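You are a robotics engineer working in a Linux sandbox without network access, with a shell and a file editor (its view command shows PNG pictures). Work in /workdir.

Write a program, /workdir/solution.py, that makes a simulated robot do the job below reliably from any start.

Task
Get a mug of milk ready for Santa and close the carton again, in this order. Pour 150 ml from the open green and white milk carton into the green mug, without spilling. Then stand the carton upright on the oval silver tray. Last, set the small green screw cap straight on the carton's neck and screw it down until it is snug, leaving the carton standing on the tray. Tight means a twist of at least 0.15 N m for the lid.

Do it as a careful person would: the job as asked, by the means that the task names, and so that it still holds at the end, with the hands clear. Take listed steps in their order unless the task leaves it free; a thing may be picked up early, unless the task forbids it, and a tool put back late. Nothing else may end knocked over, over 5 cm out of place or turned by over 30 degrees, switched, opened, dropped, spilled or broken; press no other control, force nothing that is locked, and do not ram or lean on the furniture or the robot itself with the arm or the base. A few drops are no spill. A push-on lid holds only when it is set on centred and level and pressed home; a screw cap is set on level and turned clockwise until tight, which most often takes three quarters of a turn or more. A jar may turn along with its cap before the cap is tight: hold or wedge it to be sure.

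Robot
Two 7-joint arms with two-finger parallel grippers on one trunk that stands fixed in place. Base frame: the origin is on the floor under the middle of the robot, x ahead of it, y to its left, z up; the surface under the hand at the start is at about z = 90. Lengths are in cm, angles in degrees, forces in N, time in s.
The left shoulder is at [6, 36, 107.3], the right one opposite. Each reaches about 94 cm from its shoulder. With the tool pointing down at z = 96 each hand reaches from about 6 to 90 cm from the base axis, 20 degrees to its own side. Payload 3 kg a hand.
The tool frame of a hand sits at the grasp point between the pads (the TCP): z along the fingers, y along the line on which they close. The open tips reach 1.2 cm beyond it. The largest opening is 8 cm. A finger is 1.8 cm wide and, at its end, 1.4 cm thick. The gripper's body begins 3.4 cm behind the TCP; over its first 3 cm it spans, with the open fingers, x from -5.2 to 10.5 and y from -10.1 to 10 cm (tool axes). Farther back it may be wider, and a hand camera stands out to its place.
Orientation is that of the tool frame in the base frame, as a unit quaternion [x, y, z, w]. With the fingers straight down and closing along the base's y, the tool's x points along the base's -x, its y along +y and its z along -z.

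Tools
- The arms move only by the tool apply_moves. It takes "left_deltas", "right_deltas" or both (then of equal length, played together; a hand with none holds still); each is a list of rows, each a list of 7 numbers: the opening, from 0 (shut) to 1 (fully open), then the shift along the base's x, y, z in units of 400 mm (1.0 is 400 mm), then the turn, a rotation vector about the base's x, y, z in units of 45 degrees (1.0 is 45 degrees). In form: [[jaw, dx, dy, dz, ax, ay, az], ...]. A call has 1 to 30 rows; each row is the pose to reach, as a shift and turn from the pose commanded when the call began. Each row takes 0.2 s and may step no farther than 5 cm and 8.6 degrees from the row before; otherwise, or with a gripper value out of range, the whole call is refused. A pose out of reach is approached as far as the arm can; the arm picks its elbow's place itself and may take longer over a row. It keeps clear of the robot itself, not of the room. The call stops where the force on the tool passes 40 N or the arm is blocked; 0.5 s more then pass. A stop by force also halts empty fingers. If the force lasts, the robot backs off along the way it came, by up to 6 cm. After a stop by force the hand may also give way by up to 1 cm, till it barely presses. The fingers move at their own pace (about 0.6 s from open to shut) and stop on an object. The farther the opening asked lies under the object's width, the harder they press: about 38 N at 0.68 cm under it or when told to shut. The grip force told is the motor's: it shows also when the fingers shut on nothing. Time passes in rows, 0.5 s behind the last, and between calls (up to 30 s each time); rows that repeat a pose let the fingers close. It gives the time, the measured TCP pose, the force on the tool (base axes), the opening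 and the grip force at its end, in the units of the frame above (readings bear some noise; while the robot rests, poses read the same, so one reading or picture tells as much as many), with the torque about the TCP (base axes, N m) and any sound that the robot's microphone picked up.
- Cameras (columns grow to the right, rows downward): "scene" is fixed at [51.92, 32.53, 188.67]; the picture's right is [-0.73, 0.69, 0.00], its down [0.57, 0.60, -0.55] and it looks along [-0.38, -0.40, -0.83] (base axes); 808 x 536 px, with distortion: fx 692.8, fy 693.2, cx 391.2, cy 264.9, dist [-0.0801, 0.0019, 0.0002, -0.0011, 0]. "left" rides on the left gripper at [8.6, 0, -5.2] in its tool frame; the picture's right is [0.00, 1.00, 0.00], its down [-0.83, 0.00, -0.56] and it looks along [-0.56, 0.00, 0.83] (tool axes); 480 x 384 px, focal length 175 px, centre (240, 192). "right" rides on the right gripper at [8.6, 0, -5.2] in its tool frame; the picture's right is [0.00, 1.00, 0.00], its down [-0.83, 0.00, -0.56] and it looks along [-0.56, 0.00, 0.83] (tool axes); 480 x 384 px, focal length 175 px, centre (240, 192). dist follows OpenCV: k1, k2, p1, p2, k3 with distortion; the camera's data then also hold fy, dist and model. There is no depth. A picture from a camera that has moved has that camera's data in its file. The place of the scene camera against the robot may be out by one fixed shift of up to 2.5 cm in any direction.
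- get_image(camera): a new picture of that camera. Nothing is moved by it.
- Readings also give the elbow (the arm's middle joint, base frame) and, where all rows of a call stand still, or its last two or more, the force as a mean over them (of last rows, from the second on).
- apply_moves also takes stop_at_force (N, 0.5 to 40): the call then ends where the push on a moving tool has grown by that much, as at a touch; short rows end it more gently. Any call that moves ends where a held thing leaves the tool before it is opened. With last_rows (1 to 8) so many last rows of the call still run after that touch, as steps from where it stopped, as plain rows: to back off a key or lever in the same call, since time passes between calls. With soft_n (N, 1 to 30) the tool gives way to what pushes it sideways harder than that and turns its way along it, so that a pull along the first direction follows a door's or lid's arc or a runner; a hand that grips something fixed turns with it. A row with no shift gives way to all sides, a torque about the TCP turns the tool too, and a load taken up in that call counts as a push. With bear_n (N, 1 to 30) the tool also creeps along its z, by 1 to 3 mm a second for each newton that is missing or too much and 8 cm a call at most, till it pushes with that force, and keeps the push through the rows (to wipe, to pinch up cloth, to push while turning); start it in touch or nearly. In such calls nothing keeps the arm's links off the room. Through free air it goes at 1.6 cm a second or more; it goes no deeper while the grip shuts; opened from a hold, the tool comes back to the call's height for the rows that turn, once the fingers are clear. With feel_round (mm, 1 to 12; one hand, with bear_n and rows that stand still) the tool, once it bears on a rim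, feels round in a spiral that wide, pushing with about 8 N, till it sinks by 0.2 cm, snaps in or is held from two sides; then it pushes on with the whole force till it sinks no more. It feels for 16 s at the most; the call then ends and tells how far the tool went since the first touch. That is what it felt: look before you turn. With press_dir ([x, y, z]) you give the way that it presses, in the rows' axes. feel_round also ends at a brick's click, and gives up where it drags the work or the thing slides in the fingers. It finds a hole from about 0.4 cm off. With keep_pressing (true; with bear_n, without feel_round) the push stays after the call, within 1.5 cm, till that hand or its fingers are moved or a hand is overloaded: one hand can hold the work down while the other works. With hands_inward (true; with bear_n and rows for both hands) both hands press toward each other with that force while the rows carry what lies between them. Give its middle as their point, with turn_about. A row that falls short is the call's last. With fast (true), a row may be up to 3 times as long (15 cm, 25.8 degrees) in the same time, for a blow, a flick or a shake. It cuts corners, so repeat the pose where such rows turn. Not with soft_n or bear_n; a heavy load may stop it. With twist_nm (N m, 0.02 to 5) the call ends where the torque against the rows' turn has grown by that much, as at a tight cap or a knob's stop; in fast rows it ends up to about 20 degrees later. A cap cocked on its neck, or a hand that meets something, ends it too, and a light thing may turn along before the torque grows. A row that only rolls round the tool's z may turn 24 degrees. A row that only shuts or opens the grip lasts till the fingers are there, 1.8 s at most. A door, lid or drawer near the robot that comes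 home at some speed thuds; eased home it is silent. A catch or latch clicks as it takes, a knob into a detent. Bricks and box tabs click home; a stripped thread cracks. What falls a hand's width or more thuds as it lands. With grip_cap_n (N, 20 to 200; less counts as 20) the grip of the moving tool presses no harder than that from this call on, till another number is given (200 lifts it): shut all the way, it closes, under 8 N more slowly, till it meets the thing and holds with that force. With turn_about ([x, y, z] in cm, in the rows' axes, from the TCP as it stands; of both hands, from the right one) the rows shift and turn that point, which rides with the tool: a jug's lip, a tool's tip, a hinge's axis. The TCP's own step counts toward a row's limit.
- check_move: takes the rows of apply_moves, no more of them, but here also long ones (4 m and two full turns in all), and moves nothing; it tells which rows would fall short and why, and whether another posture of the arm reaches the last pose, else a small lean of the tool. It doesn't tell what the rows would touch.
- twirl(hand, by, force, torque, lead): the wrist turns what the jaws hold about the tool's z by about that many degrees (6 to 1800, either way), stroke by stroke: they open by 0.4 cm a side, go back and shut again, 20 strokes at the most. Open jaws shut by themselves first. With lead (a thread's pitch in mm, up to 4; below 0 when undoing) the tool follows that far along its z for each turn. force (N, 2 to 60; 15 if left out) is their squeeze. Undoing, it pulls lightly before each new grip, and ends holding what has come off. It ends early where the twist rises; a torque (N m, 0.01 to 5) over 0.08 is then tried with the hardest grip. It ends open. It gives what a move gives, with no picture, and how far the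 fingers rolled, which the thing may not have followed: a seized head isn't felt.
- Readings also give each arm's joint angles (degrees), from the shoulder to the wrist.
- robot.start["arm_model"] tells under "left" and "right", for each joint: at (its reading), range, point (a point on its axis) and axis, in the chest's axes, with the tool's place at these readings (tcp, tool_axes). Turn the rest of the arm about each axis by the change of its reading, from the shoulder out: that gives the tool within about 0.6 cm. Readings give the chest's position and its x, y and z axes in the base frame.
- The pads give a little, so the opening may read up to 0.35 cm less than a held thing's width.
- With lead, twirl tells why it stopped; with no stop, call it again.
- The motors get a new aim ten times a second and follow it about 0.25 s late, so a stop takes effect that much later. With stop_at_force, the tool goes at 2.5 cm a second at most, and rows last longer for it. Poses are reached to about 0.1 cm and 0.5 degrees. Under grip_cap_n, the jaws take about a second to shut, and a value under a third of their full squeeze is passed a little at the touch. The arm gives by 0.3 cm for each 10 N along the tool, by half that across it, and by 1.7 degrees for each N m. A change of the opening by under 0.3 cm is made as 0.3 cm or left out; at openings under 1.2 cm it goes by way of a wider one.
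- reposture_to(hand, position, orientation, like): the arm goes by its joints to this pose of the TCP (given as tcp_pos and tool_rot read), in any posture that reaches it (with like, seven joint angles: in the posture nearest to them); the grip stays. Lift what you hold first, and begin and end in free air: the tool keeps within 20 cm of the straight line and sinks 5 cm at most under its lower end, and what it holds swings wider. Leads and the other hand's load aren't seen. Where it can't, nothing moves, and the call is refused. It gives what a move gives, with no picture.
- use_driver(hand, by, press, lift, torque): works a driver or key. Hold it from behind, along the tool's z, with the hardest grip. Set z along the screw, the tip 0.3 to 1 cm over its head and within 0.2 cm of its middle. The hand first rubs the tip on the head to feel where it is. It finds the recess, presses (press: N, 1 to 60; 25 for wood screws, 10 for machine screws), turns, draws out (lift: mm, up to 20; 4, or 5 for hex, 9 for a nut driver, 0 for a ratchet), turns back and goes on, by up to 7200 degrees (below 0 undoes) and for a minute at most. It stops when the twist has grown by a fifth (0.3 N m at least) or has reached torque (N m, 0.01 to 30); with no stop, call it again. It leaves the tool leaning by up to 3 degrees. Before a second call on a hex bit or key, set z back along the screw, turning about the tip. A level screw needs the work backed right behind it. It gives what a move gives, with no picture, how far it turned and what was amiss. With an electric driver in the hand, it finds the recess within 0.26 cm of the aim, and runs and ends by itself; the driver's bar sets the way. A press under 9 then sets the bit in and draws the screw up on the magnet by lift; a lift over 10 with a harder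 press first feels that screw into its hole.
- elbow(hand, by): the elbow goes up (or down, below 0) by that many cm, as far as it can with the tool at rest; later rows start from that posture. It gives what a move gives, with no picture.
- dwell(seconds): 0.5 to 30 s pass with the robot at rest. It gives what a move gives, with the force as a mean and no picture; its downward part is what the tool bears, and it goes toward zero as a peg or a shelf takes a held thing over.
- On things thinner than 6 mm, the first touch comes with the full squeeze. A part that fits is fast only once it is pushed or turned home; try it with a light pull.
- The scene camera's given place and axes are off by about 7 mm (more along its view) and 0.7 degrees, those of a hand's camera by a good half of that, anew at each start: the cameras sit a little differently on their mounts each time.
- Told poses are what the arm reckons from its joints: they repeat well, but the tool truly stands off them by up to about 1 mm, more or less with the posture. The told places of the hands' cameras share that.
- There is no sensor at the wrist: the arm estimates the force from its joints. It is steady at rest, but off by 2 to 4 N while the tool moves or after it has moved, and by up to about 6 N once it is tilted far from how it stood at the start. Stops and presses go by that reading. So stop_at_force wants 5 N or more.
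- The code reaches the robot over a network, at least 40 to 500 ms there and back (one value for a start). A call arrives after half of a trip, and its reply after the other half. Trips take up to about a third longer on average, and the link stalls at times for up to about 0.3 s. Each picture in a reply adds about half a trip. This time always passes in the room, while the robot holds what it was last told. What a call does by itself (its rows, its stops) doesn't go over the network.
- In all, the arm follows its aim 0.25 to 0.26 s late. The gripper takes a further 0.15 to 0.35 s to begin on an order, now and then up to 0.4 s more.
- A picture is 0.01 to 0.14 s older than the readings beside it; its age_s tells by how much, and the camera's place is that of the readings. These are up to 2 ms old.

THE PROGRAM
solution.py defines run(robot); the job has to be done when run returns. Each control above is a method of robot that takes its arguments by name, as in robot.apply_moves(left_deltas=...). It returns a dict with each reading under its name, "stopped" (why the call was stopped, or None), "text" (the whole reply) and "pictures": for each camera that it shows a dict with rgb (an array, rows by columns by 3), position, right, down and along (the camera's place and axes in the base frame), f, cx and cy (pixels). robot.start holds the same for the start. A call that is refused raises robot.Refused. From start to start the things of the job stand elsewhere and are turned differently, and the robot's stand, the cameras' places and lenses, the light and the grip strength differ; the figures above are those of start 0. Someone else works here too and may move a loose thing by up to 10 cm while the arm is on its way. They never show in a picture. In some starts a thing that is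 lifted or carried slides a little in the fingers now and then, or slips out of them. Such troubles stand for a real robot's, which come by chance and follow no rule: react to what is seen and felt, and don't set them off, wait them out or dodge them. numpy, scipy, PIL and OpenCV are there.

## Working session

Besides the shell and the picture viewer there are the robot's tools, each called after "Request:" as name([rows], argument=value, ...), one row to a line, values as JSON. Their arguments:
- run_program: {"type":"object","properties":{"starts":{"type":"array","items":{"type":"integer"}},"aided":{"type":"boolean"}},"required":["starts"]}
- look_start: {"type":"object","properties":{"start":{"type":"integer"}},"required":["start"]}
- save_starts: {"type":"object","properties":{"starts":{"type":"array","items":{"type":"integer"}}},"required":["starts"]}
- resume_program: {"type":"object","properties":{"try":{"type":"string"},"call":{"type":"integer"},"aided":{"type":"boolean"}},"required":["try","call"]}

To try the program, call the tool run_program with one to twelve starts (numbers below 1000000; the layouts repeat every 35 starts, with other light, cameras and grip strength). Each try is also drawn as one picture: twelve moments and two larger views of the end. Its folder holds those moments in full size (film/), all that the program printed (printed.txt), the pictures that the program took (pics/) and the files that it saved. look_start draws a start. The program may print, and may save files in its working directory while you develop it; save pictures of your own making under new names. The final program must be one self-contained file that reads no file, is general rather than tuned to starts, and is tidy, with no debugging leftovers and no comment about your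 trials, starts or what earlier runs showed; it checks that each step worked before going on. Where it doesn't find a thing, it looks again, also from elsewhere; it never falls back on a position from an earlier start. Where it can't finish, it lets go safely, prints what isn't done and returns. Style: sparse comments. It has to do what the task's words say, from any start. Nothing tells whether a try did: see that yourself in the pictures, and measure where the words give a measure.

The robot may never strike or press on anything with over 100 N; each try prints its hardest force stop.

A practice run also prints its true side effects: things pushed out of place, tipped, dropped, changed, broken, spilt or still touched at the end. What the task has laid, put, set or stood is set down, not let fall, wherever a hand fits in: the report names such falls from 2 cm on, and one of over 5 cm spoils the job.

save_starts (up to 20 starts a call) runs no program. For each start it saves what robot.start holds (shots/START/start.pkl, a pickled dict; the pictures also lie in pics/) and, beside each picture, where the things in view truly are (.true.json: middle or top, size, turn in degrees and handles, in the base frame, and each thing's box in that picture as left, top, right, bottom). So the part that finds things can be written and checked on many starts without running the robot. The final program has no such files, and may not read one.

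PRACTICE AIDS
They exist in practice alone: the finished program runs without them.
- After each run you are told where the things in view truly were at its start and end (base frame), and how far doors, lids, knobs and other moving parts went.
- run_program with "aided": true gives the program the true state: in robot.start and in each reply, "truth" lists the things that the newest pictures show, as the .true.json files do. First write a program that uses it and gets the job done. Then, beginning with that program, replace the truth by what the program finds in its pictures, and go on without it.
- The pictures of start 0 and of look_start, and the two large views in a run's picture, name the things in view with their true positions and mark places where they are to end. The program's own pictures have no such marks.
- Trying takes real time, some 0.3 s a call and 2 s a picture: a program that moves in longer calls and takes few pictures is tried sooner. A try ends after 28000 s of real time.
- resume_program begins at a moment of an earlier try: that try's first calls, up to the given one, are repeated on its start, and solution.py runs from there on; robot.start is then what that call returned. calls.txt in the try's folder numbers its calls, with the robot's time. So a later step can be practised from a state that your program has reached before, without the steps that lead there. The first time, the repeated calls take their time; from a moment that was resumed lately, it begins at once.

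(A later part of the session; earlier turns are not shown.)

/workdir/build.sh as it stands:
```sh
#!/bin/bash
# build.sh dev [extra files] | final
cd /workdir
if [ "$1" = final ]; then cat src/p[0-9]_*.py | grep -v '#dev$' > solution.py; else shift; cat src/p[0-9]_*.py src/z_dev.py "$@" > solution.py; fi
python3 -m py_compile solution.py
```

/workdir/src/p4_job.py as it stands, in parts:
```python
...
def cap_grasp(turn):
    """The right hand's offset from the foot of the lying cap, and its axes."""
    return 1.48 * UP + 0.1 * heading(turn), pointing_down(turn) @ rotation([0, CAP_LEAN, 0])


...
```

```bash
cd /workdir; cat src/p0_geo.py src/p1_view.py src/p3_hand.py src/z_dev.py src/x_nopour.py
```

```text
"""Pour 150 ml of milk into the mug, stand the carton on the tray and screw its cap on.

The left hand holds the carton. The right hand watches the level in the mug and fits the cap.
Lengths are in cm and angles in degrees.
"""
from collections import namedtuple
from functools import cached_property

import cv2
import numpy as np
from scipy.spatial.transform import Rotation

UP = np.array([0.0, 0.0, 1.0])
FLAT = np.array([1.0, 1.0, 0.0])


class Trouble(Exception):
    pass


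class Lost(Trouble):
    """A thing is not where it was expected."""


class Dropped(Trouble):
    """A held thing has left the fingers."""


# ---------------------------------------------------------------- geometry

def sin(a):
    return np.sin(np.radians(a))


def cos(a):
    return np.cos(np.radians(a))


def norm(v):
    return float(np.linalg.norm(v))


def unit(v):
    v = np.asarray(v, float)
    return v / np.maximum(np.linalg.norm(v, axis=-1, keepdims=True), 1e-9)


def wrap(a, period=360):
    return (a + period / 2) % period - period / 2


def heading(a):
    a = np.asarray(a, float)
    return np.stack([cos(a), sin(a), 0 * a], -1)


def bearing(v):
    return float(np.degrees(np.arctan2(v[1], v[0])))


def rotation(v):
    return Rotation.from_rotvec(np.asarray(v, float), degrees=True).as_matrix()


def turn_of(R):
    return Rotation.from_matrix(R).as_rotvec(degrees=True)


def frame(z, x):
    z = unit(z)
    x = unit(x - z * np.dot(x, z))
    return np.column_stack([x, np.cross(z, x), z])


def pointing_down(a):
    return frame(-UP, heading(a))


def pointing_level(a):
    return frame(heading(a), UP)


def segment(a, b, n=10):
    return np.linspace(np.asarray(a, float), np.asarray(b, float), n)


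def arc(radius, z, start=0, end=360, n=48):
    return radius * heading(start + (np.arange(n) + 0.5) * (end - start) / n) + z * UP


def grid(reach, step):
    ticks = [np.arange(-round(r / step), round(r / step) + 1) * step for r in reach]
    return np.stack(np.meshgrid(*ticks), -1).reshape(-1, len(ticks))

# ---------------------------------------------------------------- pictures

GREEN = np.array([-0.8, 0.9, -0.1])
LIGHT = np.array([0.4, 0.7, 0.6])
DARK = np.array([-1.0, -0.2, 0.0])
ANY = np.zeros(3)

CAMERA_PLACE = np.array([8.6, 0.0, -5.2])
CAMERA_DIP = 34.25
CAMERA_AXES = rotation([0, -CAMERA_DIP, 0]) @ rotation([0, 0, 90])

# Straight edges of one fully open finger and of the hand's body, in the tool frame.
FINGER_EDGES = np.array([
    [[0.86, 5.20, 0.975], [0.86, 4.15, 0.945]],
    [[0.87, 5.386, 0.60], [0.87, 5.393, -0.50]],
    [[0.87, 4.864, 0.60], [0.87, 4.878, -0.48]],
    [[0.60, 4.704, -0.63], [-0.60, 4.710, -0.624]],
    [[-0.865, 4.70, -0.555], [-0.865, 4.14, -0.548]],
    [[0.92, 5.748, -0.986], [1.011, 6.399, -2.104]],
    [[-0.895, 4.905, -0.95], [-1.007, 5.497, -1.926]],
    [[0.895, 4.956, -0.964], [1.006, 5.589, -2.089]],
    [[1.409, 4.30, -3.404], [1.409, 1.20, -3.404]]])


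def sample(image, uv):
    count = uv.size // 2
    rows = np.resize(uv.astype(np.float32), (count // 1000 + 1, 1000, 2))
    out = cv2.remap(image, rows, None, cv2.INTER_LINEAR, borderMode=cv2.BORDER_REPLICATE)
    return out.reshape((-1,) + image.shape[2:])[:count].reshape(uv.shape[:-1] + image.shape[2:])


class View:
    """A hand camera's picture, placed by the pose of the tool and the camera's mount on it."""

    def __init__(self, picture, place, axes, mount, opening=None):
        self.picture = picture
        self.image = cv2.GaussianBlur(picture["rgb"].astype(np.float32), (0, 0), 0.7)
        self.origin = place + axes @ (CAMERA_PLACE + mount[:3])
        self.axes = axes @ rotation(mount[3:]) @ CAMERA_AXES
        self.focal = picture["f"]
        self.centre = np.array([picture["cx"], picture["cy"]]) - 0.5
        self.clear = np.zeros(self.image.shape[:2], np.uint8)
        self.clear[2:-2, 2:-2] = 1
        if opening is not None:
            self.hide_hand(place, axes, opening / 2)

    def hide_hand(self, place, axes, half):
        def hide(points):
            uv = self.project(place + np.array(points) @ axes.T)
            cv2.fillConvexPoly(self.clear, cv2.convexHull(np.round(uv).astype(np.int32)), 0)

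        for side in (-1, 1):
            for outline in ([(-0.1, 1.15), (1.55, 1.15), (1.7, -0.8), (-0.1, -0.8)],
                            [(0.6, -0.6), (1.75, -0.6), (2.7, -2.3), (2.7, -3.6), (1.0, -3.6)]):
                hide([(x, side * (half + y), z) for y, z in outline for x in (-1.05, 1.05)])
        hide([(x, y, -3.3) for x in (1.45, -3.0) for y in (-12, 12)])

    def project(self, points):
        q = (points - self.origin) @ self.axes
        return self.centre + self.focal * q[..., :2] / np.maximum(q[..., 2:], 0.1)

    def shows(self, points):
        return self.shows_pixel(self.project(points))

    def shows_pixel(self, uv):
        u, v = np.moveaxis(np.round(uv).astype(int), -1, 0)
        rows, columns = self.clear.shape
        return self.clear[np.clip(v, 0, rows - 1), np.clip(u, 0, columns - 1)] > 0

    def colours(self, points):
        return sample(self.image, self.project(points))

    @cached_property
    def green(self):
        r, g, b = np.moveaxis(self.image, -1, 0)
        return np.clip((np.minimum(g - r + 0.35 * (g - b), g - b) / (g + 12) - 0.02) / 0.13, 0, 1)

    @cached_property
    def pale(self):
        """High on white and silver things, low on red wood and on green."""
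        return np.log(self.image.min(2) + 12)

    @cached_property
    def red(self):
        return np.log(self.image[..., 0] + 12)

    def scale_at(self, point):
        return self.focal / norm(point - self.origin)

    def mean(self, feature, points, shifts):
        """For each shift of the points, the feature's mean over those that show; NaN if few do."""
        uv = self.project(points + shifts[:, None])
        shown = self.shows_pixel(uv)
        total = (sample(feature, uv) * shown).sum(1)
        return np.where(shown.mean(1) > 0.4, total / np.maximum(shown.sum(1), 1), np.nan)


def best(score, shifts, count=1, apart=3.0):
    """The best scores that lie apart from each other, with their shifts."""
    score, found = np.nan_to_num(score, nan=-9.0), []
    for _ in range(count):
        k = score.argmax()
        found.append((score[k], shifts[k]))
        score[np.linalg.norm(shifts - shifts[k], axis=1) < apart] = -9.0
    return found


def flanks(eye, radius, low, high, n, tint=ANY):
    """The two outlines of a cylinder about z, as seen from the eye."""
    half = np.degrees(np.arccos(min(radius / max(norm(eye[:2]), 1e-6), 1)))
    line = segment(low * UP, high * UP, n)
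    return [(line + radius * heading(bearing(eye) + a), line.mean(0), tint) for a in (-half, half)]


def placed(curves, place, axes):
    return [(place + points @ axes.T, place + axes @ inside, tint) for points, inside, tint in curves]


def outline(view, curves):
    """Pixels, tangents, outward normals and tints of curves given as (points, a point inside, tint inside)."""
    uv, along, out, tint = [], [], [], []
    for points, inside, colour in curves:
        p = view.project(points)
        t = unit(np.gradient(p, axis=0))
        n = t[:, ::-1] * [1, -1]
        n *= np.where(((p - view.project(inside)) * n).sum(1) < 0, -1, 1)[:, None]
        uv.append(p), along.append(t), out.append(n), tint.append(np.tile(colour, (len(p), 1)))
    return [np.concatenate(a) for a in (uv, along, out, tint)]


def contrast(view, feature, curves, shifts, widths):
    """For each shift of the tinted curves, how much the feature drops across them, over widths in pixels."""
    curves = [curve for curve in curves if curve[2].any()]
    _, _, out, tint = outline(view, curves)
    uv = view.project(np.concatenate([curve[0] for curve in curves]) + shifts[:, None])
    drop = sum(sample(feature, uv - w * out) - sample(feature, uv + w * out) for w in widths) / len(widths)
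    shown = view.shows_pixel(uv)
    return (np.tanh(2 * drop) * np.sign(tint[:, 1]) * shown).sum(1) / np.maximum(shown.sum(1), 0.7 * len(out))


def sharpness(view, curves, shifts):
    """For each shift of the curves, how much the colour changes across them."""
    out = outline(view, curves)[2]
    uv = view.project(np.concatenate([curve[0] for curve in curves]) + shifts[:, None])
    change = np.linalg.norm(sample(view.image, uv - 1.5 * out) - sample(view.image, uv + 1.5 * out), axis=-1)
    return np.tanh(change / 40).mean(1)


def trace_edges(view, curves, reach):
    """Seek each curve's edge along its normals."""
    uv, along, out, tint = outline(view, curves)
    steps = np.arange(-reach - 1, reach + 1.01, 0.5)
    line = uv[:, None] + out[:, None] * steps[:, None]
    profile = sum(sample(view.image, line + k * along[:, None]) for k in (-1, 0, 1)) / 3
    drop, steps = profile[:, :-2] - profile[:, 2:], steps[1:-1]
    edge = np.where(tint.any(1)[:, None], (drop * tint[:, None]).sum(2), np.linalg.norm(drop, axis=2))
    crest = (edge[:, 1:-1] >= edge[:, :-2]) & (edge[:, 1:-1] >= edge[:, 2:])
    merit = crest * np.sqrt(np.maximum(edge[:, 1:-1], 0)) * np.exp(-0.5 * (steps[1:-1] / reach) ** 2)
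    k, i = np.arange(len(uv)), merit.argmax(1) + 1
    a, b, c = edge[k, i - 1], edge[k, i], edge[k, i + 1]
    shift = steps[i] + np.clip(0.25 * (a - c) / np.minimum(a - 2 * b + c, -1e-6), -0.25, 0.25)
    shown = view.shows_pixel(uv + 2 * out) & view.shows_pixel(uv - 2 * out)
    strength = np.clip((b - 2.5) / 5, 0, 1) * crest[k, i - 1] * shown
    return uv + out * shift[:, None], out, strength, shown


def fit_edges(views, model, guess, spread, reaches=(5, 3, 2, 1.5)):
    """Fit the curves of model(x, view) to the edges in the views.

    Returns x, the share of the shown points that lie on an edge, and the share that shows.
    """
    guess, spread = np.array(guess, float), np.array(spread, float)
    x = guess.copy()
    for reach in reaches:
        traced = [trace_edges(view, model(x, view), reach) for view in views]
        found, out, strength, shown = (np.concatenate(a) for a in zip(*traced))

        def miss(y):
            uv = [view.project(np.concatenate([c[0] for c in model(y, view)])) for view in views]
            return ((np.concatenate(uv) - found) * out).sum(1)

        r = miss(x)
        slope = np.column_stack([(miss(x + d) - r) * 1e3 for d in np.diag(spread * 1e-3)])
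        step = np.zeros(len(x))
        for width in (reach, reach / 2, reach / 3, reach / 3):
            w = strength / (1 + ((r + slope @ step) / width) ** 2) ** 2
            step = -np.linalg.solve(slope.T @ (slope * w[:, None]) + np.eye(len(x)),
                                    slope.T @ (w * r) + (x - guess) / spread)
        x = x + step * spread
    good = (np.abs(miss(x)) < 1.0) & (strength > 0.3)
    return x, good.sum() / max(shown.sum(), 1), shown.mean()


def find_mount(pictures):
    """How a camera truly sits on its hand, from the edges of the open fingers in its pictures."""
    lines = [segment(a * side, b * side, 7) for side in ([1, 1, 1], [1, -1, 1]) for a, b in FINGER_EDGES]
    views = [View(p, np.zeros(3), np.eye(3), np.zeros(6)) for p in pictures]

    def model(x, view):
        R = rotation(x[3:])
        return [((line - CAMERA_PLACE - x[:3]) @ R + CAMERA_PLACE, UP, ANY) for line in lines]

    across, along = np.arange(-1.2, 1.21, 0.08), np.arange(-1.8, 1.81, 0.15)
    shifts = np.stack(np.meshgrid(across, across, along), -1).reshape(-1, 3) @ CAMERA_AXES.T
    score = np.zeros(len(shifts))
    slopes = [[cv2.Sobel(v.image, -1, *d) / 8 for d in ((1, 0), (0, 1))] for v in views]
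    for line in lines:
        t = unit(np.diff(views[0].project(line[[0, -1]]), axis=0))[0]
        edge = np.mean([np.minimum(np.linalg.norm(gx * t[1] - gy * t[0], axis=2), 15)
                        - 0.5 * np.minimum(np.linalg.norm(gx * t[0] + gy * t[1], axis=2), 15)
                        for gx, gy in slopes], 0).astype(np.float32)
        score += sample(edge, views[0].project(line[::2, None] - shifts)).sum(0)
    guess = np.r_[shifts[score.argmax()], 0, 0, 0]
    mount, support, _ = fit_edges(views, model, guess, [1.0] * 3 + [0.6] * 3, (4, 3, 2, 1.5))
    return mount, support


Fit = namedtuple("Fit", "place axes contrast support")


def fit_thing(view, feature, edges_for, place, attitudes, axes, reach, spread):
    """Fit the edges of a thing near a place, in one of the attitudes. Reach and spread go by the axes."""
    scale = view.scale_at(place)
    step = max(0.1, 1.4 / scale)
    shifts = grid(reach, step) @ axes.T
    tried, fits = [], []
    for R in attitudes:
        edges = placed(edges_for((view.origin - place) @ R), place, R)
        tried.append((*best(contrast(view, feature, edges, shifts, (0.8 * step * scale, 2 * step * scale)),
                            shifts)[0], R))
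    for _, shift, R in sorted(tried, key=lambda t: -t[0])[:3]:
        edges = edges_for((view.origin - place - shift) @ R)

        def pose(x):
            return place + shift + axes @ x[:3], axes @ rotation(x[3:]) @ axes.T @ R

        x, support, _ = fit_edges([view], lambda x, _: placed(edges, *pose(x)), np.zeros(6), spread,
                                  (max(3, 0.2 * scale), max(2.5, 0.12 * scale), 2, 1.5))
        sharp = contrast(view, feature, placed(edges, *pose(x)), np.zeros((1, 3)), (2, 3))[0]
        fits.append(Fit(*pose(x), sharp, support))
    return max(fits, key=lambda fit: fit.contrast + fit.support)


# ---------------------------------------------------------------- the hands

def looking_down(eye):
    axes = pointing_down(180) @ rotation([0, CAMERA_DIP, 0])
    return np.asarray(eye, float) - axes @ CAMERA_PLACE, axes


def row_count(shift, turn, step, swing):
    return max(1, int(np.ceil(max(norm(shift) / step, norm(turn) / swing))))


def eased(count):
    """Shares of the way for a move that begins and ends gently, no step being over 1 / count."""
    if count < 2:
        return np.ones(1)
    speed = np.minimum(np.minimum(np.arange(1, count + 3), np.arange(count + 2, 0, -1)), 3)
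    return np.cumsum(speed) / speed.sum()


class Hand:
    def __init__(self, robot, readings, name):
        self.robot, self.readings, self.name = robot, readings, name
        self.jaw = 1.0
        self.open_pictures = [robot.start["pictures"][name]]
        self.mount = find_mount(self.open_pictures)[0]

    @property
    def place(self):
        return np.array(self.readings[self.name + "_tcp_pos"], float)

    @property
    def axes(self):
        return Rotation.from_quat(self.readings[self.name + "_tool_rot"]).as_matrix()

    @property
    def opening(self):
        return self.readings[self.name + "_gripper_width"]

    def note(self, reply):
        self.readings.update(reply)
        return reply["stopped"]

    def look(self):
        picture = self.robot.get_image(camera=self.name)["pictures"][self.name]
        if self.opening > 7.97 and len(self.open_pictures) < 3:
            self.open_pictures.append(picture)
            self.mount = find_mount(self.open_pictures)[0]
        return View(picture, self.place, self.axes, self.mount, self.opening)

    def rows(self, poses):
        place, axes = self.place, self.axes
        return {self.name + "_deltas": [
            [self.jaw, *((p - place) / 40).tolist(), *(turn_of(R @ axes.T) / 45).tolist()] for p, R in poses]}

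    def reaches(self, poses):
        return "every row is in reach" in self.robot.check_move(**self.rows(poses))["text"]

    def play(self, poses, **options):
        """Go through the poses, one to a row. Returns why the hand was stopped, if it was."""
        for first in range(0, len(poses), 30):
            stopped = self.note(self.robot.apply_moves(**self.rows(poses[first:first + 30]), **options))
            if stopped and "left the tool" in stopped:
                raise Dropped(f"what the {self.name} hand held slipped out")
            if stopped:
                return stopped
        return None

    def line_to(self, place, axes, step, swing, ease):
        start, turned = self.place, self.axes
        shift = np.zeros(3) if place is None else place - start
        turn = np.zeros(3) if axes is None else turn_of(axes @ turned.T)
        count = row_count(shift, turn, step, swing)
        shares = eased(count) if ease else np.arange(1, count + 1) / count
        return [(start + s * shift, rotation(s * turn) @ turned) for s in shares]

    def move(self, place=None, axes=None, step=3.5, swing=6.5):
        self.follow(self.line_to(place, axes, step, swing, True))

    def follow(self, poses):
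        stopped = self.play(poses)
        place, axes = poses[-1]
        if stopped or norm(self.place - place) > 1.0 or norm(turn_of(self.axes @ axes.T)) > 4:
            raise Trouble(f"the {self.name} hand did not get where it should: {stopped or 'out of reach'}")

    def rise_to(self, z, **pace):
        if self.place[2] < z - 0.3:
            self.move(self.place * FLAT + z * UP, **pace)

    def touch_down(self, depth, step, force):
        """Go down until something is touched, and tell whether it was."""
        return bool(self.play(self.line_to(self.place - depth * UP, None, step, 5, False), stop_at_force=force))

    def grip(self, opening, **options):
        self.jaw = float(opening) / 8
        self.play([(self.place, self.axes)] * 4, **options)


import pickle, sys, traceback
np.set_printoptions(precision=2, suppress=True, linewidth=220)
_log = []; _job = []; _n = [0]; _views = []
def _fmt(a):
    if isinstance(a, (float, np.floating)): return f'{a:.2f}'
    if isinstance(a, (tuple, list)): return '(' + ' '.join(map(_fmt, a)) + ')'
    return str(a)
def log(*a):
    open('log.txt', 'a').write(f"{_job[0].readings['time']:.1f} " + ' '.join(map(_fmt, a)) + '\n')
_init = Job.__init__
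def _init2(self, robot): _job.append(self); _init(self, robot)
Job.__init__ = _init2
_look = Hand.look
def _look2(self):
    v = _look(self); _n[0] += 1
    names = [f.name for f in traceback.extract_stack()[:-1] if f.name != 'g']
    tag = '.'.join(names[-2:])
    P = dict(v.picture); P['png'] = cv2.imencode('.png', P.pop('rgb'), [cv2.IMWRITE_PNG_COMPRESSION, 1])[1]
    P['state'] = {k: x for k, x in self.readings.items() if k not in ('pictures', 'truth', 'text', 'arm_model')}
    P['truth'] = dict(_T); P['hand'] = self.name; P['mount'] = self.mount; j = _job[0]
    P['job'] = {k: (tuple(x) if isinstance(x, tuple) else x) for k, x in vars(j).items() if k not in ('robot', 'readings', 'left', 'right', 'gauge')}; P['gauge'] = dict(vars(j.gauge), wall=None)
    pickle.dump(P, open(f'im_{_n[0]:03d}_{tag}.pkl', 'wb'))
    return v
Hand.look = _look2
def _traced(name):
    f = getattr(Job, name)
    def g(self, *a, **k):
        try:
            r = f(self, *a, **k)
        except Trouble as e:
            if not hasattr(e, 'told'): e.told = 1; log('TROUBLE', name, repr(e), [x.lineno for x in traceback.extract_tb(e.__traceback__) if x.name != 'g'], self.left.place, self.right.place, self.left.opening, self.right.opening)
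            raise
        if name == 'see_carton' and not r: log('UNSEEN', _n[0], fit_carton.q)
        if name in ('turn_carton', 'take_carton', 'await_milk', 'pick_cap', 'steady_carton', 'seat_cap', 'tighten_cap', 'stand_on_tray'): log('done', name, _n[0], self.tilt)
        return r
    setattr(Job, name, g)
for _k, _f in list(vars(Job).items()):
    if callable(_f) and not _k.startswith('_'): _traced(_k)
_T = {}
class _Spy:
    def __init__(s, r): s.r = r; s.start = r.start; s.Refused = r.Refused
    def __getattr__(s, k):
        def f(**a):
            r = getattr(s.r, k)(**a)
            for t in r.get('truth') or []:
                n = t['name']; j = _job[0]
                if n in ('milk carton', 'mug', 'silver tray', 'lid'):
                    free = not (n == 'milk carton' and j.held) and not (n == 'lid' and j.held_cap is not None)
                    if n in _T and free and norm(np.array(t['centre']) - _T[n]['centre']) > .6: log('TRUTH', n, t['centre'], t['yaw'], t['tilt'])
                    _T[n] = t
            if r.get('stopped') and 'grown' not in r['stopped'] and k != 'twirl': log('STOP', r['stopped'][:110])
            return r
        return f
_run = run
def run(robot): _run(_Spy(robot))
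def resumed(robot, run_dir, n):
    import glob
    fs = sorted(glob.glob(f'/workdir/runs/{run_dir}/im_*.pkl'))[:n]
    Ps = [pickle.load(open(f, 'rb')) for f in fs]
    j = Job.__new__(Job); _job.append(j)
    j.robot, j.readings = robot, dict(Ps[-1]['state']); j.readings.update(robot.start)
    for name in ('left', 'right'):
        h = Hand.__new__(Hand); h.robot, h.readings, h.name = robot, j.readings, name
        h.open_pictures = [0] * 3; h.mount = [P['mount'] for P in Ps if P['hand'] == name][-1]
        h.jaw = 1.0 if h.opening > 7.9 else 0.0
        setattr(j, name, h)
    vars(j).update(Ps[-1]['job']); j.carton = Fit(*j.carton); j.gauge = Gauge(); vars(j.gauge).update(Ps[-1].get('gauge', {}))
    return j
def _quick(self):
    for t in (60, 70): self.tilt_to(t); self.look_into_mug()
Job.fill_mug = _quick
```

```bash
cd /workdir; cat src/p2_things.py
```

```text
# ---------------------------------------------------------------- the carton

TABLE = 90.0

# The carton's frame lies in the middle of the neck's mouth: z up, x through a side with a flap.
CARTON_HEIGHT = 23.23
CARTON_WIDTH = 6.7
ROOF = -1.15
FLANGE, FLANGE_RADIUS = -1.01, 1.65
NECK_RADIUS, LIP = 1.05, 0.9


def neck_edges(eye):
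    near = bearing(eye)
    edges = [(arc(FLANGE_RADIUS, FLANGE, near - 100, near + 100, 20), FLANGE * UP, -GREEN)]
    if eye[2] < 1.5 * norm(eye[:2]):
        edges += flanks(eye, NECK_RADIUS, -0.55, -0.08, 5)
        rim = near + (180 if eye[2] > 0 else 0)
        edges.append((arc(NECK_RADIUS, 0, rim - 65, rim + 65, 10), -0.5 * UP, ANY))
    return edges


def carton_edges(eye):
    """The edges of the carton's upper end that the eye sees."""
    edges = neck_edges(eye)
    for quarter in range(4):
        R, flap = rotation([0, 0, 90 * quarter]), quarter % 2 == 0
        half = 3.47 if flap else 3.3
        if (eye @ R)[0] < half + 0.1 * norm(eye):
            lines = [segment([half, 1.6 * s, ROOF], [half, 3.1 * s, ROOF], 5) for s in (-1, 1)]
            inside = np.array([0, 0, ROOF - 0.3 * (eye[2] < 0.5 * norm(eye))])
        elif flap:
            lines = [segment([3.56, 2.85 * s, -1.4], [3.56, 0.28 * s, -4.0], 10) for s in (-1, 1)]
            inside = np.array([half, 0, ROOF])
        else:
            lines = [segment([half, -2.8, -1.76], [half, 2.8, -1.76], 16)]
            inside = np.array([half, 0, ROOF])
        edges += placed([(line, inside, GREEN) for line in lines], np.zeros(3), R)
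    return edges


def fit_carton(view, *search):
    fit = fit_thing(view, view.green, carton_edges, *search)
    fit_carton.q = fit.contrast, fit.support  #dev
    return fit if fit.contrast > 0.2 and fit.support > 0.35 and fit.contrast + fit.support > 0.75 else None


def standing_carton(view, top, side, reach=1.5, turns=(0, 90)):
    """The pose of the upright carton near a guess of its top and of a side's heading, or None."""
    return fit_carton(view, top, [rotation((side + a) * UP) for a in turns], np.eye(3), (reach, reach, 0),
                      (0.5, 0.5, 0.07, 0.05, 0.05, 4))


def find_carton(view, floor=TABLE):
    middle = view.origin * FLAT + (floor + CARTON_HEIGHT) * UP
    shifts = grid((25, 35, 0), 0.5)
    rings = [view.mean(view.green, middle + arc(radius, ROOF, n=12), shifts) for radius in (1.0, 2.7, 5.6)]
    for _, shift in best(rings[1] - (rings[0] + rings[2]) / 2, shifts, 3):
        found = standing_carton(view, middle + shift, 0, 0.8, range(0, 180, 6))
        if found:
            return found
    return None


def held_carton(view, top, carton, tool):
    """The pose of the carton in the fingers, which may have slid from the pose given; or None."""
    attitudes = [rotation(swing * tool[:, 1]) @ carton for swing in (-3, 0, 3)]
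    return fit_carton(view, top, attitudes, tool, (3.6, 0, 0.8), (0.4, 0.1, 0.3, 0.3, 1.5, 0.3))


# ---------------------------------------------------------------- the mug, the tray and the cap

MUG_RIM, MUG_RADIUS = TABLE + 9.5, 3.85
TRAY_FLOOR, TRAY_RIM, TRAY_HALVES = TABLE + 1.93, TABLE + 3.2, np.array([16.25, 10.6, 1.0])
CAP_RADIUS, CAP_HEIGHT = 1.35, 1.15


def green_spokes(view, mug, radii):
    spokes = mug + heading(np.arange(0, 360, 3))[:, None] * radii[:, None] - 2 * UP
    return (sample(view.green, view.project(spokes)) * view.shows(spokes)).mean(1)


def rim_of(mug, radius=MUG_RADIUS):
    return [(mug + arc(radius, 0, n=60), mug, LIGHT)]


def fit_mug(view, guess, reach):
    """The middle of the mug's rim within reach of a guess, or None."""
    guess = guess * FLAT + MUG_RIM * UP
    scale = view.scale_at(guess)
    shifts = grid((reach, reach, 0), max(0.12, 1.5 / scale))
    fits = []
    for score, shift in best(contrast(view, view.pale, rim_of(guess), shifts, (1.5, 3)), shifts, 3 if reach > 3 else 1):
        x, support, shown = fit_edges([view], lambda x, _: rim_of(x[:3], x[3]), [*(guess + shift), MUG_RADIUS],
                                      (0.5, 0.5, 0.02, 0.4 / scale), (3, 2, 1.5))
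        outside = green_spokes(view, x[:3], np.linspace(4.5, 6.0, 4)).max()
        fit_mug.q = score, support, shown, outside  #dev
        if support > 0.6 and shown > 0.5 and outside > 0.3:
            fits.append((score + support, x[:3]))
    return max(fits, key=lambda f: f[0])[1] if fits else None


def find_handle(view, mug):
    """The heading of the mug's handle as seen from above, or None."""
    green = green_spokes(view, mug, np.linspace(4.8, 7.0, 8))
    score = sum(np.roll(green, k) for k in (-1, 0, 1)) / 3 - np.maximum(np.roll(green, 8), np.roll(green, -8)) / 2
    find_handle.q = score.max()  #dev
    return 3.0 * score.argmax() if score.max() > 0.3 else None


def oval(x):
    middle = np.array([x[0], x[1], TRAY_RIM])
    return [(middle + (arc(1, 0, n=72) * TRAY_HALVES) @ rotation([0, 0, x[2]]).T, middle, LIGHT)]


def fit_tray(view, guess, reach):
    """The middle of the tray within reach of a guess and the heading of its length, or None."""
    shifts = grid((reach, reach, 0), 0.7)
    tried = [(*best(contrast(view, view.pale, oval([*guess[:2], turn]), shifts, (3,)), shifts)[0], turn)
             for turn in range(0, 180, 10)]
    score, shift, turn = max(tried, key=lambda t: t[0])
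    x, support, shown = fit_edges([view], lambda x, _: oval(x), [*(guess + shift)[:2], turn], (1, 1, 6), (4, 3, 3))
    fit_tray.q = score, support, shown  #dev
    return (np.array([x[0], x[1], TRAY_RIM]), x[2]) if score > 0.28 and support > 0.3 and shown > 0.6 else None


def cap_outline(eye):
    """The cap as seen from above. Its frame lies in the middle of its lower rim."""
    near = bearing(eye)
    return [(arc(1.2, CAP_HEIGHT - 0.05, near + 100, near + 260, 14), CAP_HEIGHT * UP, GREEN),
            (arc(CAP_RADIUS, 0.05, near - 80, near + 80, 14), np.zeros(3), GREEN)]


def cap_skirt(eye):
    """The lower part of the cap as seen from its side."""
    rim = bearing(eye) + (0 if eye[2] > 0 else 180)
    return ([(arc(CAP_RADIUS - 0.06, 0, rim - 70, rim + 70, 20), 0.5 * UP, DARK)]
            + flanks(eye, CAP_RADIUS, 0.08, 0.16, 3, DARK) + flanks(eye, CAP_RADIUS - 0.03, 0.3, 0.55, 5, DARK))


def lying_cap(view, guess, reach):
    """The foot of the cap that lies at the height of the guess and within reach of it, or None."""
    shifts = grid((reach, reach, 0), max(0.1, 1.2 / view.scale_at(guess)))
    rings = [view.mean(view.green, guess + arc(radius, CAP_HEIGHT / 2, n=12), shifts) for radius in (0.7, 2.3)]
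    fits = [fit_thing(view, view.green, cap_outline, guess + shift, [np.eye(3)], np.eye(3), (0.6, 0.6, 0), [0.5] * 2 + [0.02] * 4)
            for score, shift in best(rings[0] - rings[1], shifts, 4) if score > 0.6]
    fit = max(fits, key=lambda f: f.contrast + f.support, default=None)
    lying_cap.q = (fit.contrast, fit.support, len(fits), sorted([f.contrast + f.support for f in fits] + [0])[-2]) if fit else None  #dev
    return fit.place if fit and fit.contrast > 0.7 and fit.support > 0.55 else None


def sight_axes(view, point):
    """Axes with x along the level line of sight to the point and z up."""
    return rotation(bearing(point - view.origin) * UP)


def neck_from_side(view, top):
    """The middle of the bare neck's mouth, seen from close by at about its height; or None."""
    eye, axes = view.origin - top, sight_axes(view, top)
    near = bearing(eye)
    edges = flanks(eye, NECK_RADIUS, -0.85, -0.08, 12) + [
        (arc(NECK_RADIUS, 0, near + 110, near + 250, 14), -0.5 * UP, ANY),
        (arc(FLANGE_RADIUS, FLANGE, near - 80, near + 80, 10), FLANGE * UP, ANY)]
    shifts = (grid((0.16, 0.5, 0.28), 0.04) * [3, 1, 1]) @ axes.T
    guess = top + best(sharpness(view, placed(edges, top, np.eye(3)), shifts), shifts)[0][1]
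    x, support, _ = fit_edges([view], lambda x, _: placed(edges, x, np.eye(3)), guess, [0.2] * 3, (3, 2, 1.5))
    neck_from_side.q = support, *((x - top) @ axes)  #dev
    return x if support > 0.55 else None


def cap_from_side(view, top, foot):
    """The cap's offset from the neck's mouth, sideways and up, and its roll, in the view's axes; or None."""
    axes = sight_axes(view, top)
    cap = fit_thing(view, view.red, cap_skirt, foot, [np.eye(3)], axes, (0, 0.6, 0.7), (0.2, 0.3, 0.3, 4, 1, 0.01))
    cap_from_side.q = cap.contrast, cap.support  #dev
    cap_from_side.fit = cap  #dev
    if cap.contrast < 0.4 or cap.support < 0.5:
        return None
    return *((cap.place - top) @ axes)[1:], turn_of(cap.axes) @ axes[:, 0]


def cap_on_neck(view, top, held):
    """The height of the cap's lower rim over the neck's mouth and its roll, seen from close by; or None.

    While the cap is held, a finger hides the left of the rim and the roll cannot be told.
    """
    left, rolls, hue = (10, [0], (1, -1, 0)) if held else (55, range(-12, 13), (0.5, -0.8, 0.5))
    near, along = bearing(view.origin - top), sight_axes(view, top)[:, 0]
    rim = [(arc(CAP_RADIUS - 0.04, 0, near - left, near + 55, 30), 0.5 * UP, DARK)]
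    shifts, ungreen = grid((0, 0, 0.7), 0.02) - 0.3 * UP, np.log(view.image + 12) @ np.float32(hue)
    tried = []
    for roll in rolls:
        score = contrast(view, ungreen, placed(rim, top, rotation(roll * along)), shifts, (1.5, 3))
        tried.append((*best(score, shifts)[0], roll))
    score, shift, roll = max(tried, key=lambda t: t[0])
    cap_on_neck.q = score  #dev
    return (shift[2], roll) if score > 0.15 else None


def cap_from_above(view, top, foot):
    """The cap's sideways offset from the neck, in the view's axes; or None."""
    axes, spread = sight_axes(view, top), (0.4, 0.3, 0.1, 0.01, 0.01, 0.01)
    neck = fit_thing(view, view.green, lambda eye: neck_edges(eye)[:1], top, [np.eye(3)], axes, (0.6, 0.6, 0), spread)
    cap = fit_thing(view, view.green, lambda eye: cap_outline(eye)[1:], foot, [np.eye(3)], axes, (0.6, 0.2, 0), spread)
    cap_from_above.q = neck.contrast, neck.support, cap.contrast, cap.support  #dev
    cap_from_above.fits = cap, neck  #dev
    if min(neck.support, cap.support) < 0.5:
        return None
    return (cap.place - neck.place) @ sight_axes(view, neck.place)[:, 1]


# ---------------------------------------------------------------- the milk

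MUG_FLOOR, MUG_BORE = TABLE + 0.75, 3.45
TILTS = np.arange(30, 140, 0.1)


def kept_at(tilt):
    """The ml that the carton keeps when it leans by the tilt."""
    back = np.linspace(-ROOF, CARTON_HEIGHT, 200)
    wet = CARTON_WIDTH / 2 - LIP + back * (cos(tilt) / sin(tilt))[..., None]
    return CARTON_WIDTH * np.ptp(back) * np.clip(wet, 0, CARTON_WIDTH).mean(-1)


def tilt_keeping(volume):
    return float(np.interp(-volume, -kept_at(TILTS), TILTS))


class Gauge:
    """Reads the ml in the mug off its far wall, against how that wall looked when the mug was empty."""

    HEIGHTS = np.arange(MUG_FLOOR - 1.0, MUG_RIM - 1.5, 0.05)

    def __init__(self):
        self.mug = self.wall = self.empty = None

    def aim(self, view, mug):
        ring = mug * FLAT + MUG_BORE * heading(bearing(mug - view.origin) + np.arange(-50, 51, 2))
        self.mug, self.wall = mug, ring + self.HEIGHTS[:, None, None] * UP
        if self.empty is None:
            self.take_as_empty(view)

    def take_as_empty(self, view):
        self.empty = self.shade(view)

    def shade(self, view):
        return np.log(view.colours(self.wall).mean(2) + 10)

    def in_place(self, view):
        self.q3 = contrast(view, view.pale, rim_of(self.mug), np.zeros((1, 3)), (1.5, 3))[0]  #dev
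        return contrast(view, view.pale, rim_of(self.mug), np.zeros((1, 3)), (1.5, 3))[0] > 0.3

    def splashed(self, before, view):
        gain = (self.shade(view) - self.shade(before))[self.HEIGHTS < MUG_FLOOR + 5]
        self.q2 = np.sort((gain - np.median(gain)).ravel())[-10]  #dev
        return np.sum(gain - np.median(gain) > 0.25) >= 10

    def volume(self, view):
        gain = np.quantile(self.shade(view) - self.empty, 0.35, axis=1)
        weights = np.r_[np.linspace(0.3, 1, 10), 0, -np.linspace(1, 0.3, 10)]
        step = np.correlate(gain, weights / weights[:10].sum())
        self.q = step.max()  #dev
        if step.max() < 0.1:
            return 0.0
        return max(self.HEIGHTS[10 + step.argmax()] - MUG_FLOOR, 0) * np.pi * MUG_BORE ** 2
```

```bash
cd /workdir; sed -i 's/return 1.48 \* UP + 0.1 \* heading(turn), /return 1.6 * UP - 0.25 * heading(turn), /' src/p4_job.py; grep -n "1.6 \* UP" src/p4_job.py; ls runs | tail -30; ls runs/033_start121 | head -80 | tr '\n' ' '; cat runs/033_start121/printed.txt; cat runs/033_start121/log.txt; cat dev/res.py
```

```text
52:    return 1.6 * UP - 0.25 * heading(turn), pointing_down(turn) @ rotation([0, CAP_LEAN, 0])
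029_start121
029_start127
030_start140
030_start147
030_start148
031_start151
031_start155
031_start159
031_start160
031_start163
031_start164
031_start167
031_start168
031_start169
031_start170
031_start171
031_start183
032_start155
033_start121
033_start159
033_start163
033_start167
033_start171
033_start175
033_start176
033_start179
033_start180
033_start181
033_start183
033_start2
calls.txt film film.png im_001_fetch_carton.find_tray.pkl im_002_fetch_carton.survey.pkl im_003_fetch_carton.survey.pkl im_004_turn_carton.expect_carton.pkl im_005_turn_carton.expect_carton.pkl im_006_turn_carton.expect_carton.pkl im_007_close_in.expect_carton.pkl im_008_close_in.expect_carton.pkl im_009_take_carton.close_in.pkl im_010_take_carton.see_held_carton.pkl im_011_bring_to_mug.see_held_carton.pkl im_012_pour.take_up_watch.pkl im_013_pour.take_up_watch.pkl im_014__quick.look_into_mug.pkl im_015__quick.look_into_mug.pkl im_016_stand_on_tray.find_tray.pkl im_017_carry_carton.see_held_carton.pkl im_018_run.stand_on_tray.pkl im_019_carry_carton.see_held_carton.pkl im_020_fetch_cap.find_cap.pkl im_021_pick_cap.hover_over_cap.pkl im_022_pick_cap.hover_over_cap.pkl im_023_pick_cap.hover_over_cap.pkl im_024_fetch_cap.find_cap.pkl im_025_pick_cap.hover_over_cap.pkl im_026_pick_cap.hover_over_cap.pkl im_027_pick_cap.hover_over_cap.pkl im_028_close_carton.steady_carton.pkl im_029_close_in.expect_carton.pkl im_030_close_in.expect_carton.pkl im_031_steady_carton.close_in.pkl im_032_close_carton.seat_cap.pkl im_033_seat_cap.line_up_cap.pkl im_034_seat_cap.line_up_cap.pkl im_035_seat_cap.line_up_cap.pkl im_036_seat_cap.line_up_cap.pkl im_037_seat_cap.cap_is_under.pkl im_038_tighten_cap.cap_is_under.pkl log.txt pics printed.txt solution.py The mug holds about 0 ml.
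Done.
29.3 STOP stopped in row 6 (left hand): the force on the tool changed by as much as was asked; the commanded pose now li
35.4 done turn_carton 6 0.00
54.0 done take_carton 10 0.00
65.3 side -101.82 0 [34.71 11.82 99.5 ] 159.00
105.1 SLID [7.27 0.01 0.73] [1.   0.   0.02] 0
105.1 tray [-0.04 -0.02  0.  ] (0.55 0.62 1.00)
109.2 SLID [7.18 0.01 1.04] [1.   0.   0.05] 0
112.4 STOP stopped in row 14 (left hand): the force on the tool changed by as much as was asked; the commanded pose now l
116.0 stood 0.09
124.0 done stand_on_tray 19 0
126.3 tray [0.06 0.04 0.  ] (0.56 0.61 1.00)
126.3 cap [ 25.92 -18.05  90.  ] (0.50 -0.90 1.30 3.90 1.20 -0.90)
151.1 done pick_cap 23 0
154.4 STOP stopped in row 18 (right hand): the held thing left the tool; the commanded pose is now the measured one
158.8 TROUBLE move_cap Dropped('what the right hand held slipped out') (1185 681 684 667) [ 41.98   3.07 119.92] [ 25.88 -17.92 127.65] 7.96 2.09
158.8 TRUTH lid (26.10 -18.00 90.50) 116.00 0
163.2 tray [-0.    0.05  0.  ] (0.57 0.58 1.00)
163.2 cap [ 26.   -17.92  90.  ] (0.60 -0.80 1.40 3.90 1.30 -0.80)
188.9 done pick_cap 27 0
212.0 done steady_carton 31 0
214.3 neck (0.85 0.01 0.06 0.10)
216.7 line -0.01 -0.14 0.52 0.61 (0.86 0.86)
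218.8 line 0.03 0.01 0.26 0.22 (0.84 0.86)
218.8 STOP stopped in row 11 (right hand): the force on the tool changed by as much as was asked; the commanded pose now 
222.8 height (-0.44 0) 0.36
222.8 done seat_cap 37 0
256.9 twirl the twist at the wrist rose to the torque asked for 232.00 [0.03 0.19 0.67] (0.00 -1.00 -0.20) (0.03 0.00 -0.07)
260.7 height (-0.76 1) 0.45
263.2 done tighten_cap 38 0
import sys,glob,re
for d in sorted(glob.glob(f'/workdir/runs/{sys.argv[1]}_start*'),key=lambda d:int(d.split('start')[1])):
    L=open(d+'/log.txt').read().split('\n'); out=[]
    for l in L:
        w=l.split()
        if len(w)<2: continue
        if w[1]=='side': out.append(f'side{float(w[2]):.0f}/{w[3]}')
        elif w[1]=='SLID': out.append('slid'+re.sub(r'\s+',',',l[l.index('['):l.index(']')+1]))
        elif w[1]=='HELD': out.append('HELDUNSEEN')
        elif w[1]=='UNSEEN': out.append(' '.join(w[1:]))
        elif w[1]=='TROUBLE': out.append('!'+l[l.index('TROUBLE')+8:l.index(')')+1].replace('is not where it was','..'))
        elif w[1]=='tray': out.append('tray'+w[-3].strip('(')+('N' if w[2]=='None' else ''))
        elif w[1]=='stood': out.append('gap'+w[2])
        elif w[1]=='line': out.append('L')
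        elif w[1]=='height': out.append('h'+w[2].strip('(')+'/'+w[3].strip(')'))
        elif w[1]=='twirl': out.append('tw'+('OK' if 'asked for' in l else l[l.index('twirl')+5:][:50])+re.search(r' (\d+)\.00 ',l)[1])
        elif w[1]=='rest': out.append('ml'+w[3])
        elif w[1] in('blocked','right'): out.append(' '.join(w[1:]))
        elif w[1]=='STOP' and 'as much' not in l: out.append(l[l.index('STOP'):][:70])
    print(d.split('start')[1],' '.join(out))
```

```bash
cd /workdir; ./build.sh dev src/x_nopour.py
```

```text
(no output)
```

Request:
run_program(starts=[171,175,121,2,183,17], aided=true)

```text
start 171: the program ran to its end; ended at 195 s after 99 calls; force stops 0; side effects: none; picture: runs/034_start171/film.png
truly, at the start (base frame, cm): milk carton middle [30.2, -6.4, 101.6], turned 0.0 degrees; mug middle [33.7, 8.7, 94.7], turned -74.0 degrees; silver tray middle [27.4, -38.8, 91.7], turned -80.0 degrees; fir garland middle [58.2, -45.2, 103.3], turned -90.0 degrees; table lamp middle [29.9, -59.8, 107.5], turned -90.0 degrees; berry sprig middle [40.9, -13.5, 92.7], turned -80.0 degrees
truly, at the end (base frame, cm): milk carton middle [27.0, -36.2, 103.6], turned -10.0 degrees; mug middle [33.7, 8.7, 94.7], turned -74.0 degrees; silver tray middle [27.4, -38.8, 91.7], turned -80.0 degrees; lid middle [27.0, -36.2, 115.0], turned -100.0 degrees; berry sprig middle [40.9, -13.5, 92.7], turned -80.0 degrees; table lamp middle [29.9, -59.8, 107.5], turned -90.0 degrees; left sideboard drawer middle [42.2, 1.4, 76.1], slid to 0.0 (shut 0.0, open 34.0)
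truly, parts that move: left sideboard drawer slides from 0 (shut) to 340 (open) mm: 0 at the start, 0 to 0 on the way, 0 at the end; wide sideboard drawer slides from 0 (shut) to 340 (open) mm: 0 at the start, 0 to 0 on the way, 0 at the end
The mug holds about 0 ml.
Done.

start 175: the program ran to its end; ended at 214 s after 108 calls; force stops 0; side effects: none; picture: runs/034_start175/film.png
truly, at the start (base frame, cm): milk carton middle [29.7, -10.9, 101.6], turned 177.0 degrees; mug middle [25.9, 17.8, 94.7], turned 55.0 degrees; silver tray middle [27.4, -38.8, 91.7], turned -80.0 degrees; table lamp middle [29.9, -59.8, 107.5], turned -90.0 degrees; berry sprig middle [40.9, -13.5, 92.7], turned -80.0 degrees; fir garland middle [58.2, -45.2, 103.3], turned -90.0 degrees
truly, at the end (base frame, cm): milk carton middle [26.7, -36.3, 103.6], turned 169.0 degrees; mug middle [25.9, 17.8, 94.7], turned 55.0 degrees; silver tray middle [27.4, -38.8, 91.7], turned -80.0 degrees; lid middle [26.7, -36.3, 115.0], turned -100.0 degrees; berry sprig middle [40.9, -13.5, 92.7], turned -80.0 degrees; table lamp middle [29.9, -59.8, 107.5], turned -90.0 degrees; left sideboard drawer middle [42.2, 1.4, 76.1], slid to 0.0 (shut 0.0, open 34.0)
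truly, parts that move: left sideboard drawer slides from 0 (shut) to 340 (open) mm: 0 at the start, 0 to 0 on the way, 0 at the end
The mug holds about 0 ml.
Done.

start 121: the program ran to its end; ended at 242 s after 123 calls; force stops 0; side effects: none; picture: runs/034_start121/film.png
truly, at the start (base frame, cm): milk carton middle [26.6, -1.0, 101.6], turned 101.0 degrees; mug middle [32.9, 12.5, 94.7], turned 160.0 degrees; silver tray middle [27.4, -38.8, 91.7], turned -80.0 degrees; table lamp middle [29.9, -59.8, 107.5], turned -90.0 degrees; fir garland middle [58.2, -45.2, 103.3], turned -90.0 degrees
truly, at the end (base frame, cm): milk carton middle [26.9, -36.5, 103.6], turned 80.0 degrees; mug middle [32.9, 12.5, 94.7], turned 160.0 degrees; silver tray middle [27.4, -38.8, 91.7], turned -80.0 degrees; lid middle [26.9, -36.5, 115.0], turned -100.0 degrees; berry sprig middle [40.9, -13.5, 92.7], turned -80.0 degrees; table lamp middle [29.9, -59.8, 107.5], turned -90.0 degrees; left sideboard drawer middle [42.2, 1.4, 76.1], slid to 0.0 (shut 0.0, open 34.0)
truly, parts that move: left sideboard drawer slides from 0 (shut) to 340 (open) mm: 0 at the start, 0 to 0 on the way, 0 at the end; wide sideboard drawer slides from 0 (shut) to 340 (open) mm: 0 at the start, 0 to 0 on the way, 0 at the end
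The mug holds about 0 ml.
Done.

start 2: the program ran to its end; ended at 189 s after 95 calls; force stops 0; side effects: none; picture: runs/034_start2/film.png
truly, at the start (base frame, cm): milk carton middle [29.0, -1.3, 101.6], turned -6.0 degrees; mug middle [29.0, 16.4, 94.7], turned 119.0 degrees; silver tray middle [27.4, -38.8, 91.7], turned -80.0 degrees; fir garland middle [58.2, -45.2, 103.3], turned -90.0 degrees; table lamp middle [29.9, -59.8, 107.5], turned -90.0 degrees
truly, at the end (base frame, cm): milk carton middle [27.1, -35.4, 103.6], turned -10.0 degrees; mug middle [29.0, 16.4, 94.7], turned 119.0 degrees; silver tray middle [27.4, -38.8, 91.7], turned -80.0 degrees; lid middle [27.1, -35.4, 115.0], turned -100.0 degrees; berry sprig middle [40.9, -13.5, 92.7], turned -80.0 degrees; table lamp middle [29.9, -59.8, 107.5], turned -90.0 degrees
truly, parts that move: left sideboard drawer slides from 0 (shut) to 340 (open) mm: 0 at the start, 0 to 0 on the way, 0 at the end
The mug holds about 0 ml.
Done.

start 183: the program ran to its end; ended at 177 s after 98 calls; force stops 0; side effects: none; picture: runs/034_start183/film.png
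truly, at the start (base frame, cm): milk carton middle [30.0, -3.0, 101.6], turned -90.0 degrees; mug middle [30.0, 11.8, 94.7], turned 55.0 degrees; silver tray middle [27.4, -33.8, 91.7], turned -80.0 degrees; fir garland middle [58.2, -40.2, 103.3], turned -90.0 degrees; table lamp middle [29.9, -54.8, 107.5], turned -90.0 degrees
truly, at the end (base frame, cm): milk carton middle [26.9, -31.6, 103.6], turned -99.0 degrees; mug middle [30.0, 11.8, 94.7], turned 55.0 degrees; silver tray middle [27.4, -33.8, 91.7], turned -80.0 degrees; lid middle [26.9, -31.6, 115.0], turned -99.0 degrees; berry sprig middle [40.9, -8.5, 92.7], turned -80.0 degrees; table lamp middle [29.9, -54.8, 107.5], turned -90.0 degrees; left sideboard drawer middle [42.2, 6.4, 76.1], slid to 0.0 (shut 0.0, open 34.0)
truly, parts that move: left sideboard drawer slides from 0 (shut) to 340 (open) mm: 0 at the start, 0 to 0 on the way, 0 at the end; wide sideboard drawer slides from 0 (shut) to 340 (open) mm: 0 at the start, 0 to 0 on the way, 0 at the end
The mug holds about 0 ml.
Done.

start 17: the program ran to its end; ended at 180 s after 99 calls; force stops 0; side effects: milk/cap on the floor; picture: runs/034_start17/film.png
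truly, at the start (base frame, cm): milk carton middle [34.9, -3.3, 101.6], turned 128.0 degrees; mug middle [36.1, 16.3, 94.7], turned -137.0 degrees; silver tray middle [32.4, -43.8, 91.7], turned -80.0 degrees; table lamp middle [34.9, -64.8, 107.5], turned -90.0 degrees
truly, at the end (base frame, cm): milk carton middle [31.9, -41.5, 103.6], turned 171.0 degrees; mug middle [36.1, 16.3, 94.7], turned -137.0 degrees; silver tray middle [32.4, -43.8, 91.7], turned -80.0 degrees; berry sprig middle [45.9, -18.5, 92.7], turned -80.0 degrees; table lamp middle [34.9, -64.8, 107.5], turned -90.0 degrees; left sideboard drawer middle [47.2, -3.6, 76.1], slid to 0.0 (shut 0.0, open 34.0)
truly, parts that move: left sideboard drawer slides from 0 (shut) to 340 (open) mm: 0 at the start, 0 to 0 on the way, 0 at the end; wide sideboard drawer slides from 0 (shut) to 340 (open) mm: 0 at the start, 0 to 0 on the way, 0 at the end
The mug holds about 0 ml.
Stopped: the cap was not found. Not done: screw the cap on.
```

```bash
cd /workdir; python3 dev/res.py 034; cat runs/034_start17/log.txt; cat runs/034_start121/log.txt | grep -A3 -B3 TROUBLE; tail -30 runs/034_start17/calls.txt | cut -c1-200
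```

```text
2 side-105/0 slid[7.37,0.01,0.67] tray0.56 gap0.07 tray0.66 L h-0.44/0 twOK243 h-0.74/0
17 side-107/0 slid[7.09,0.,0.73] tray0.69 gap-0.07 tray0.70 STOP stopped in row 11 (right hand): the held thing left the tool; the !move_cap Dropped('what the right hand held slipped out') tray0.70 tray0.66 tray0.61 !hover_over_cap Lost('the cap ..') tray0.70 tray0.66 tray0.61 tray0.63 !find_cap Trouble('the cap was not found')
121 side-102/0 tray0.54 gap-0.06 tray0.57 L L L L L L h-0.42/0 twOK242 h-0.76/1
171 slid[7.27,0.05,0.72] side-100/0 tray0.56 gap-0.08 tray0.59 L L h-0.40/0 twOK252 h-0.74/1
175 side-106/0 tray0.57 gap-0.19 tray0.59 L L L L L h-0.44/0 twOK242 h-0.74/2
183 slid[,7.66,-0.01,1.,] side-103/-3 tray0.52 gap0.04 tray0.50 L L h-0.42/0 twOK258 h-0.76/1
27.0 STOP stopped in row 5 (left hand): the force on the tool changed by as much as was asked; the commanded pose now li
32.7 done turn_carton 6 0.00
49.5 done take_carton 10 0.00
60.2 side -107.45 0 [37.55 17.45 99.5 ] 222.00
98.7 SLID [7.09 0.   0.73] [ 1.  0. -0.] 0
98.7 tray [-0.02 -0.03  0.  ] (0.69 0.67 1.00)
105.0 STOP stopped in row 14 (left hand): the force on the tool changed by as much as was asked; the commanded pose now l
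108.6 stood -0.07
116.1 done stand_on_tray 19 0
118.3 tray [0.   0.05 0.  ] (0.70 0.56 0.92)
118.3 cap [ 31.   -23.16  90.  ] (-0.00 -1.00 1.50 4.00 1.30 -1.00)
140.5 done pick_cap 23 0
143.7 STOP stopped in row 11 (right hand): the held thing left the tool; the commanded pose is now the measured one
146.3 TROUBLE move_cap Dropped('what the right hand held slipped out') (1185 681 684 667) [ 41.92   3.05 120.03] [ 31.15 -22.68 127.77] 7.99 0.00
150.8 tray [-0.02  0.04  0.  ] (0.70 0.54 0.93)
153.3 tray [ 0.37 -0.66  0.  ] (0.66 0.46 1.00)
156.8 tray [-0.28  0.68  0.  ] (0.61 0.64 1.00)
156.8 cap [ 55.49 -27.23  90.  ] (9.00 9.00 9.00 9.00 9.00 9.00)
161.5 TROUBLE hover_over_cap Lost('the cap is not where it was') (1146) [ 41.93   3.05 120.02] [ 55.52 -26.94 123.53] 7.99 7.99
169.1 tray [-0.04 -0.01  0.  ] (0.70 0.55 0.93)
171.6 tray [ 0.29 -0.65  0.  ] (0.66 0.42 1.00)
175.2 tray [-0.31  0.66  0.  ] (0.61 0.62 1.00)
177.8 tray [-0.01 -0.1   0.  ] (0.63 0.56 1.00)
177.8 TROUBLE find_cap Trouble('the cap was not found') (1130) [ 41.93   3.04 120.02] [ 28.25 -40.05 130.87] 7.99 7.99
70 128.1 s apply_moves
71 132.2 s apply_moves
72 133.2 s apply_moves
73 133.5 s get_image
74 134.6 s apply_moves
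75 136.7 s apply_moves
76 138.6 s apply_moves
77 140.5 s apply_moves
78 143.7 s apply_moves
79 146.3 s apply_moves
80 148.4 s apply_moves
81 150.8 s apply_moves
82 151.0 s get_image
83 153.3 s apply_moves
84 153.5 s get_image
85 156.8 s apply_moves
86 157.1 s get_image
87 161.5 s apply_moves
88 161.7 s get_image
89 163.3 s apply_moves
90 164.9 s apply_moves
91 169.1 s apply_moves
92 169.3 s get_image
93 171.6 s apply_moves
94 171.9 s get_image
95 175.2 s apply_moves
96 175.4 s get_image
97 177.8 s apply_moves
98 178.1 s get_image
99 180.4 s apply_moves
```

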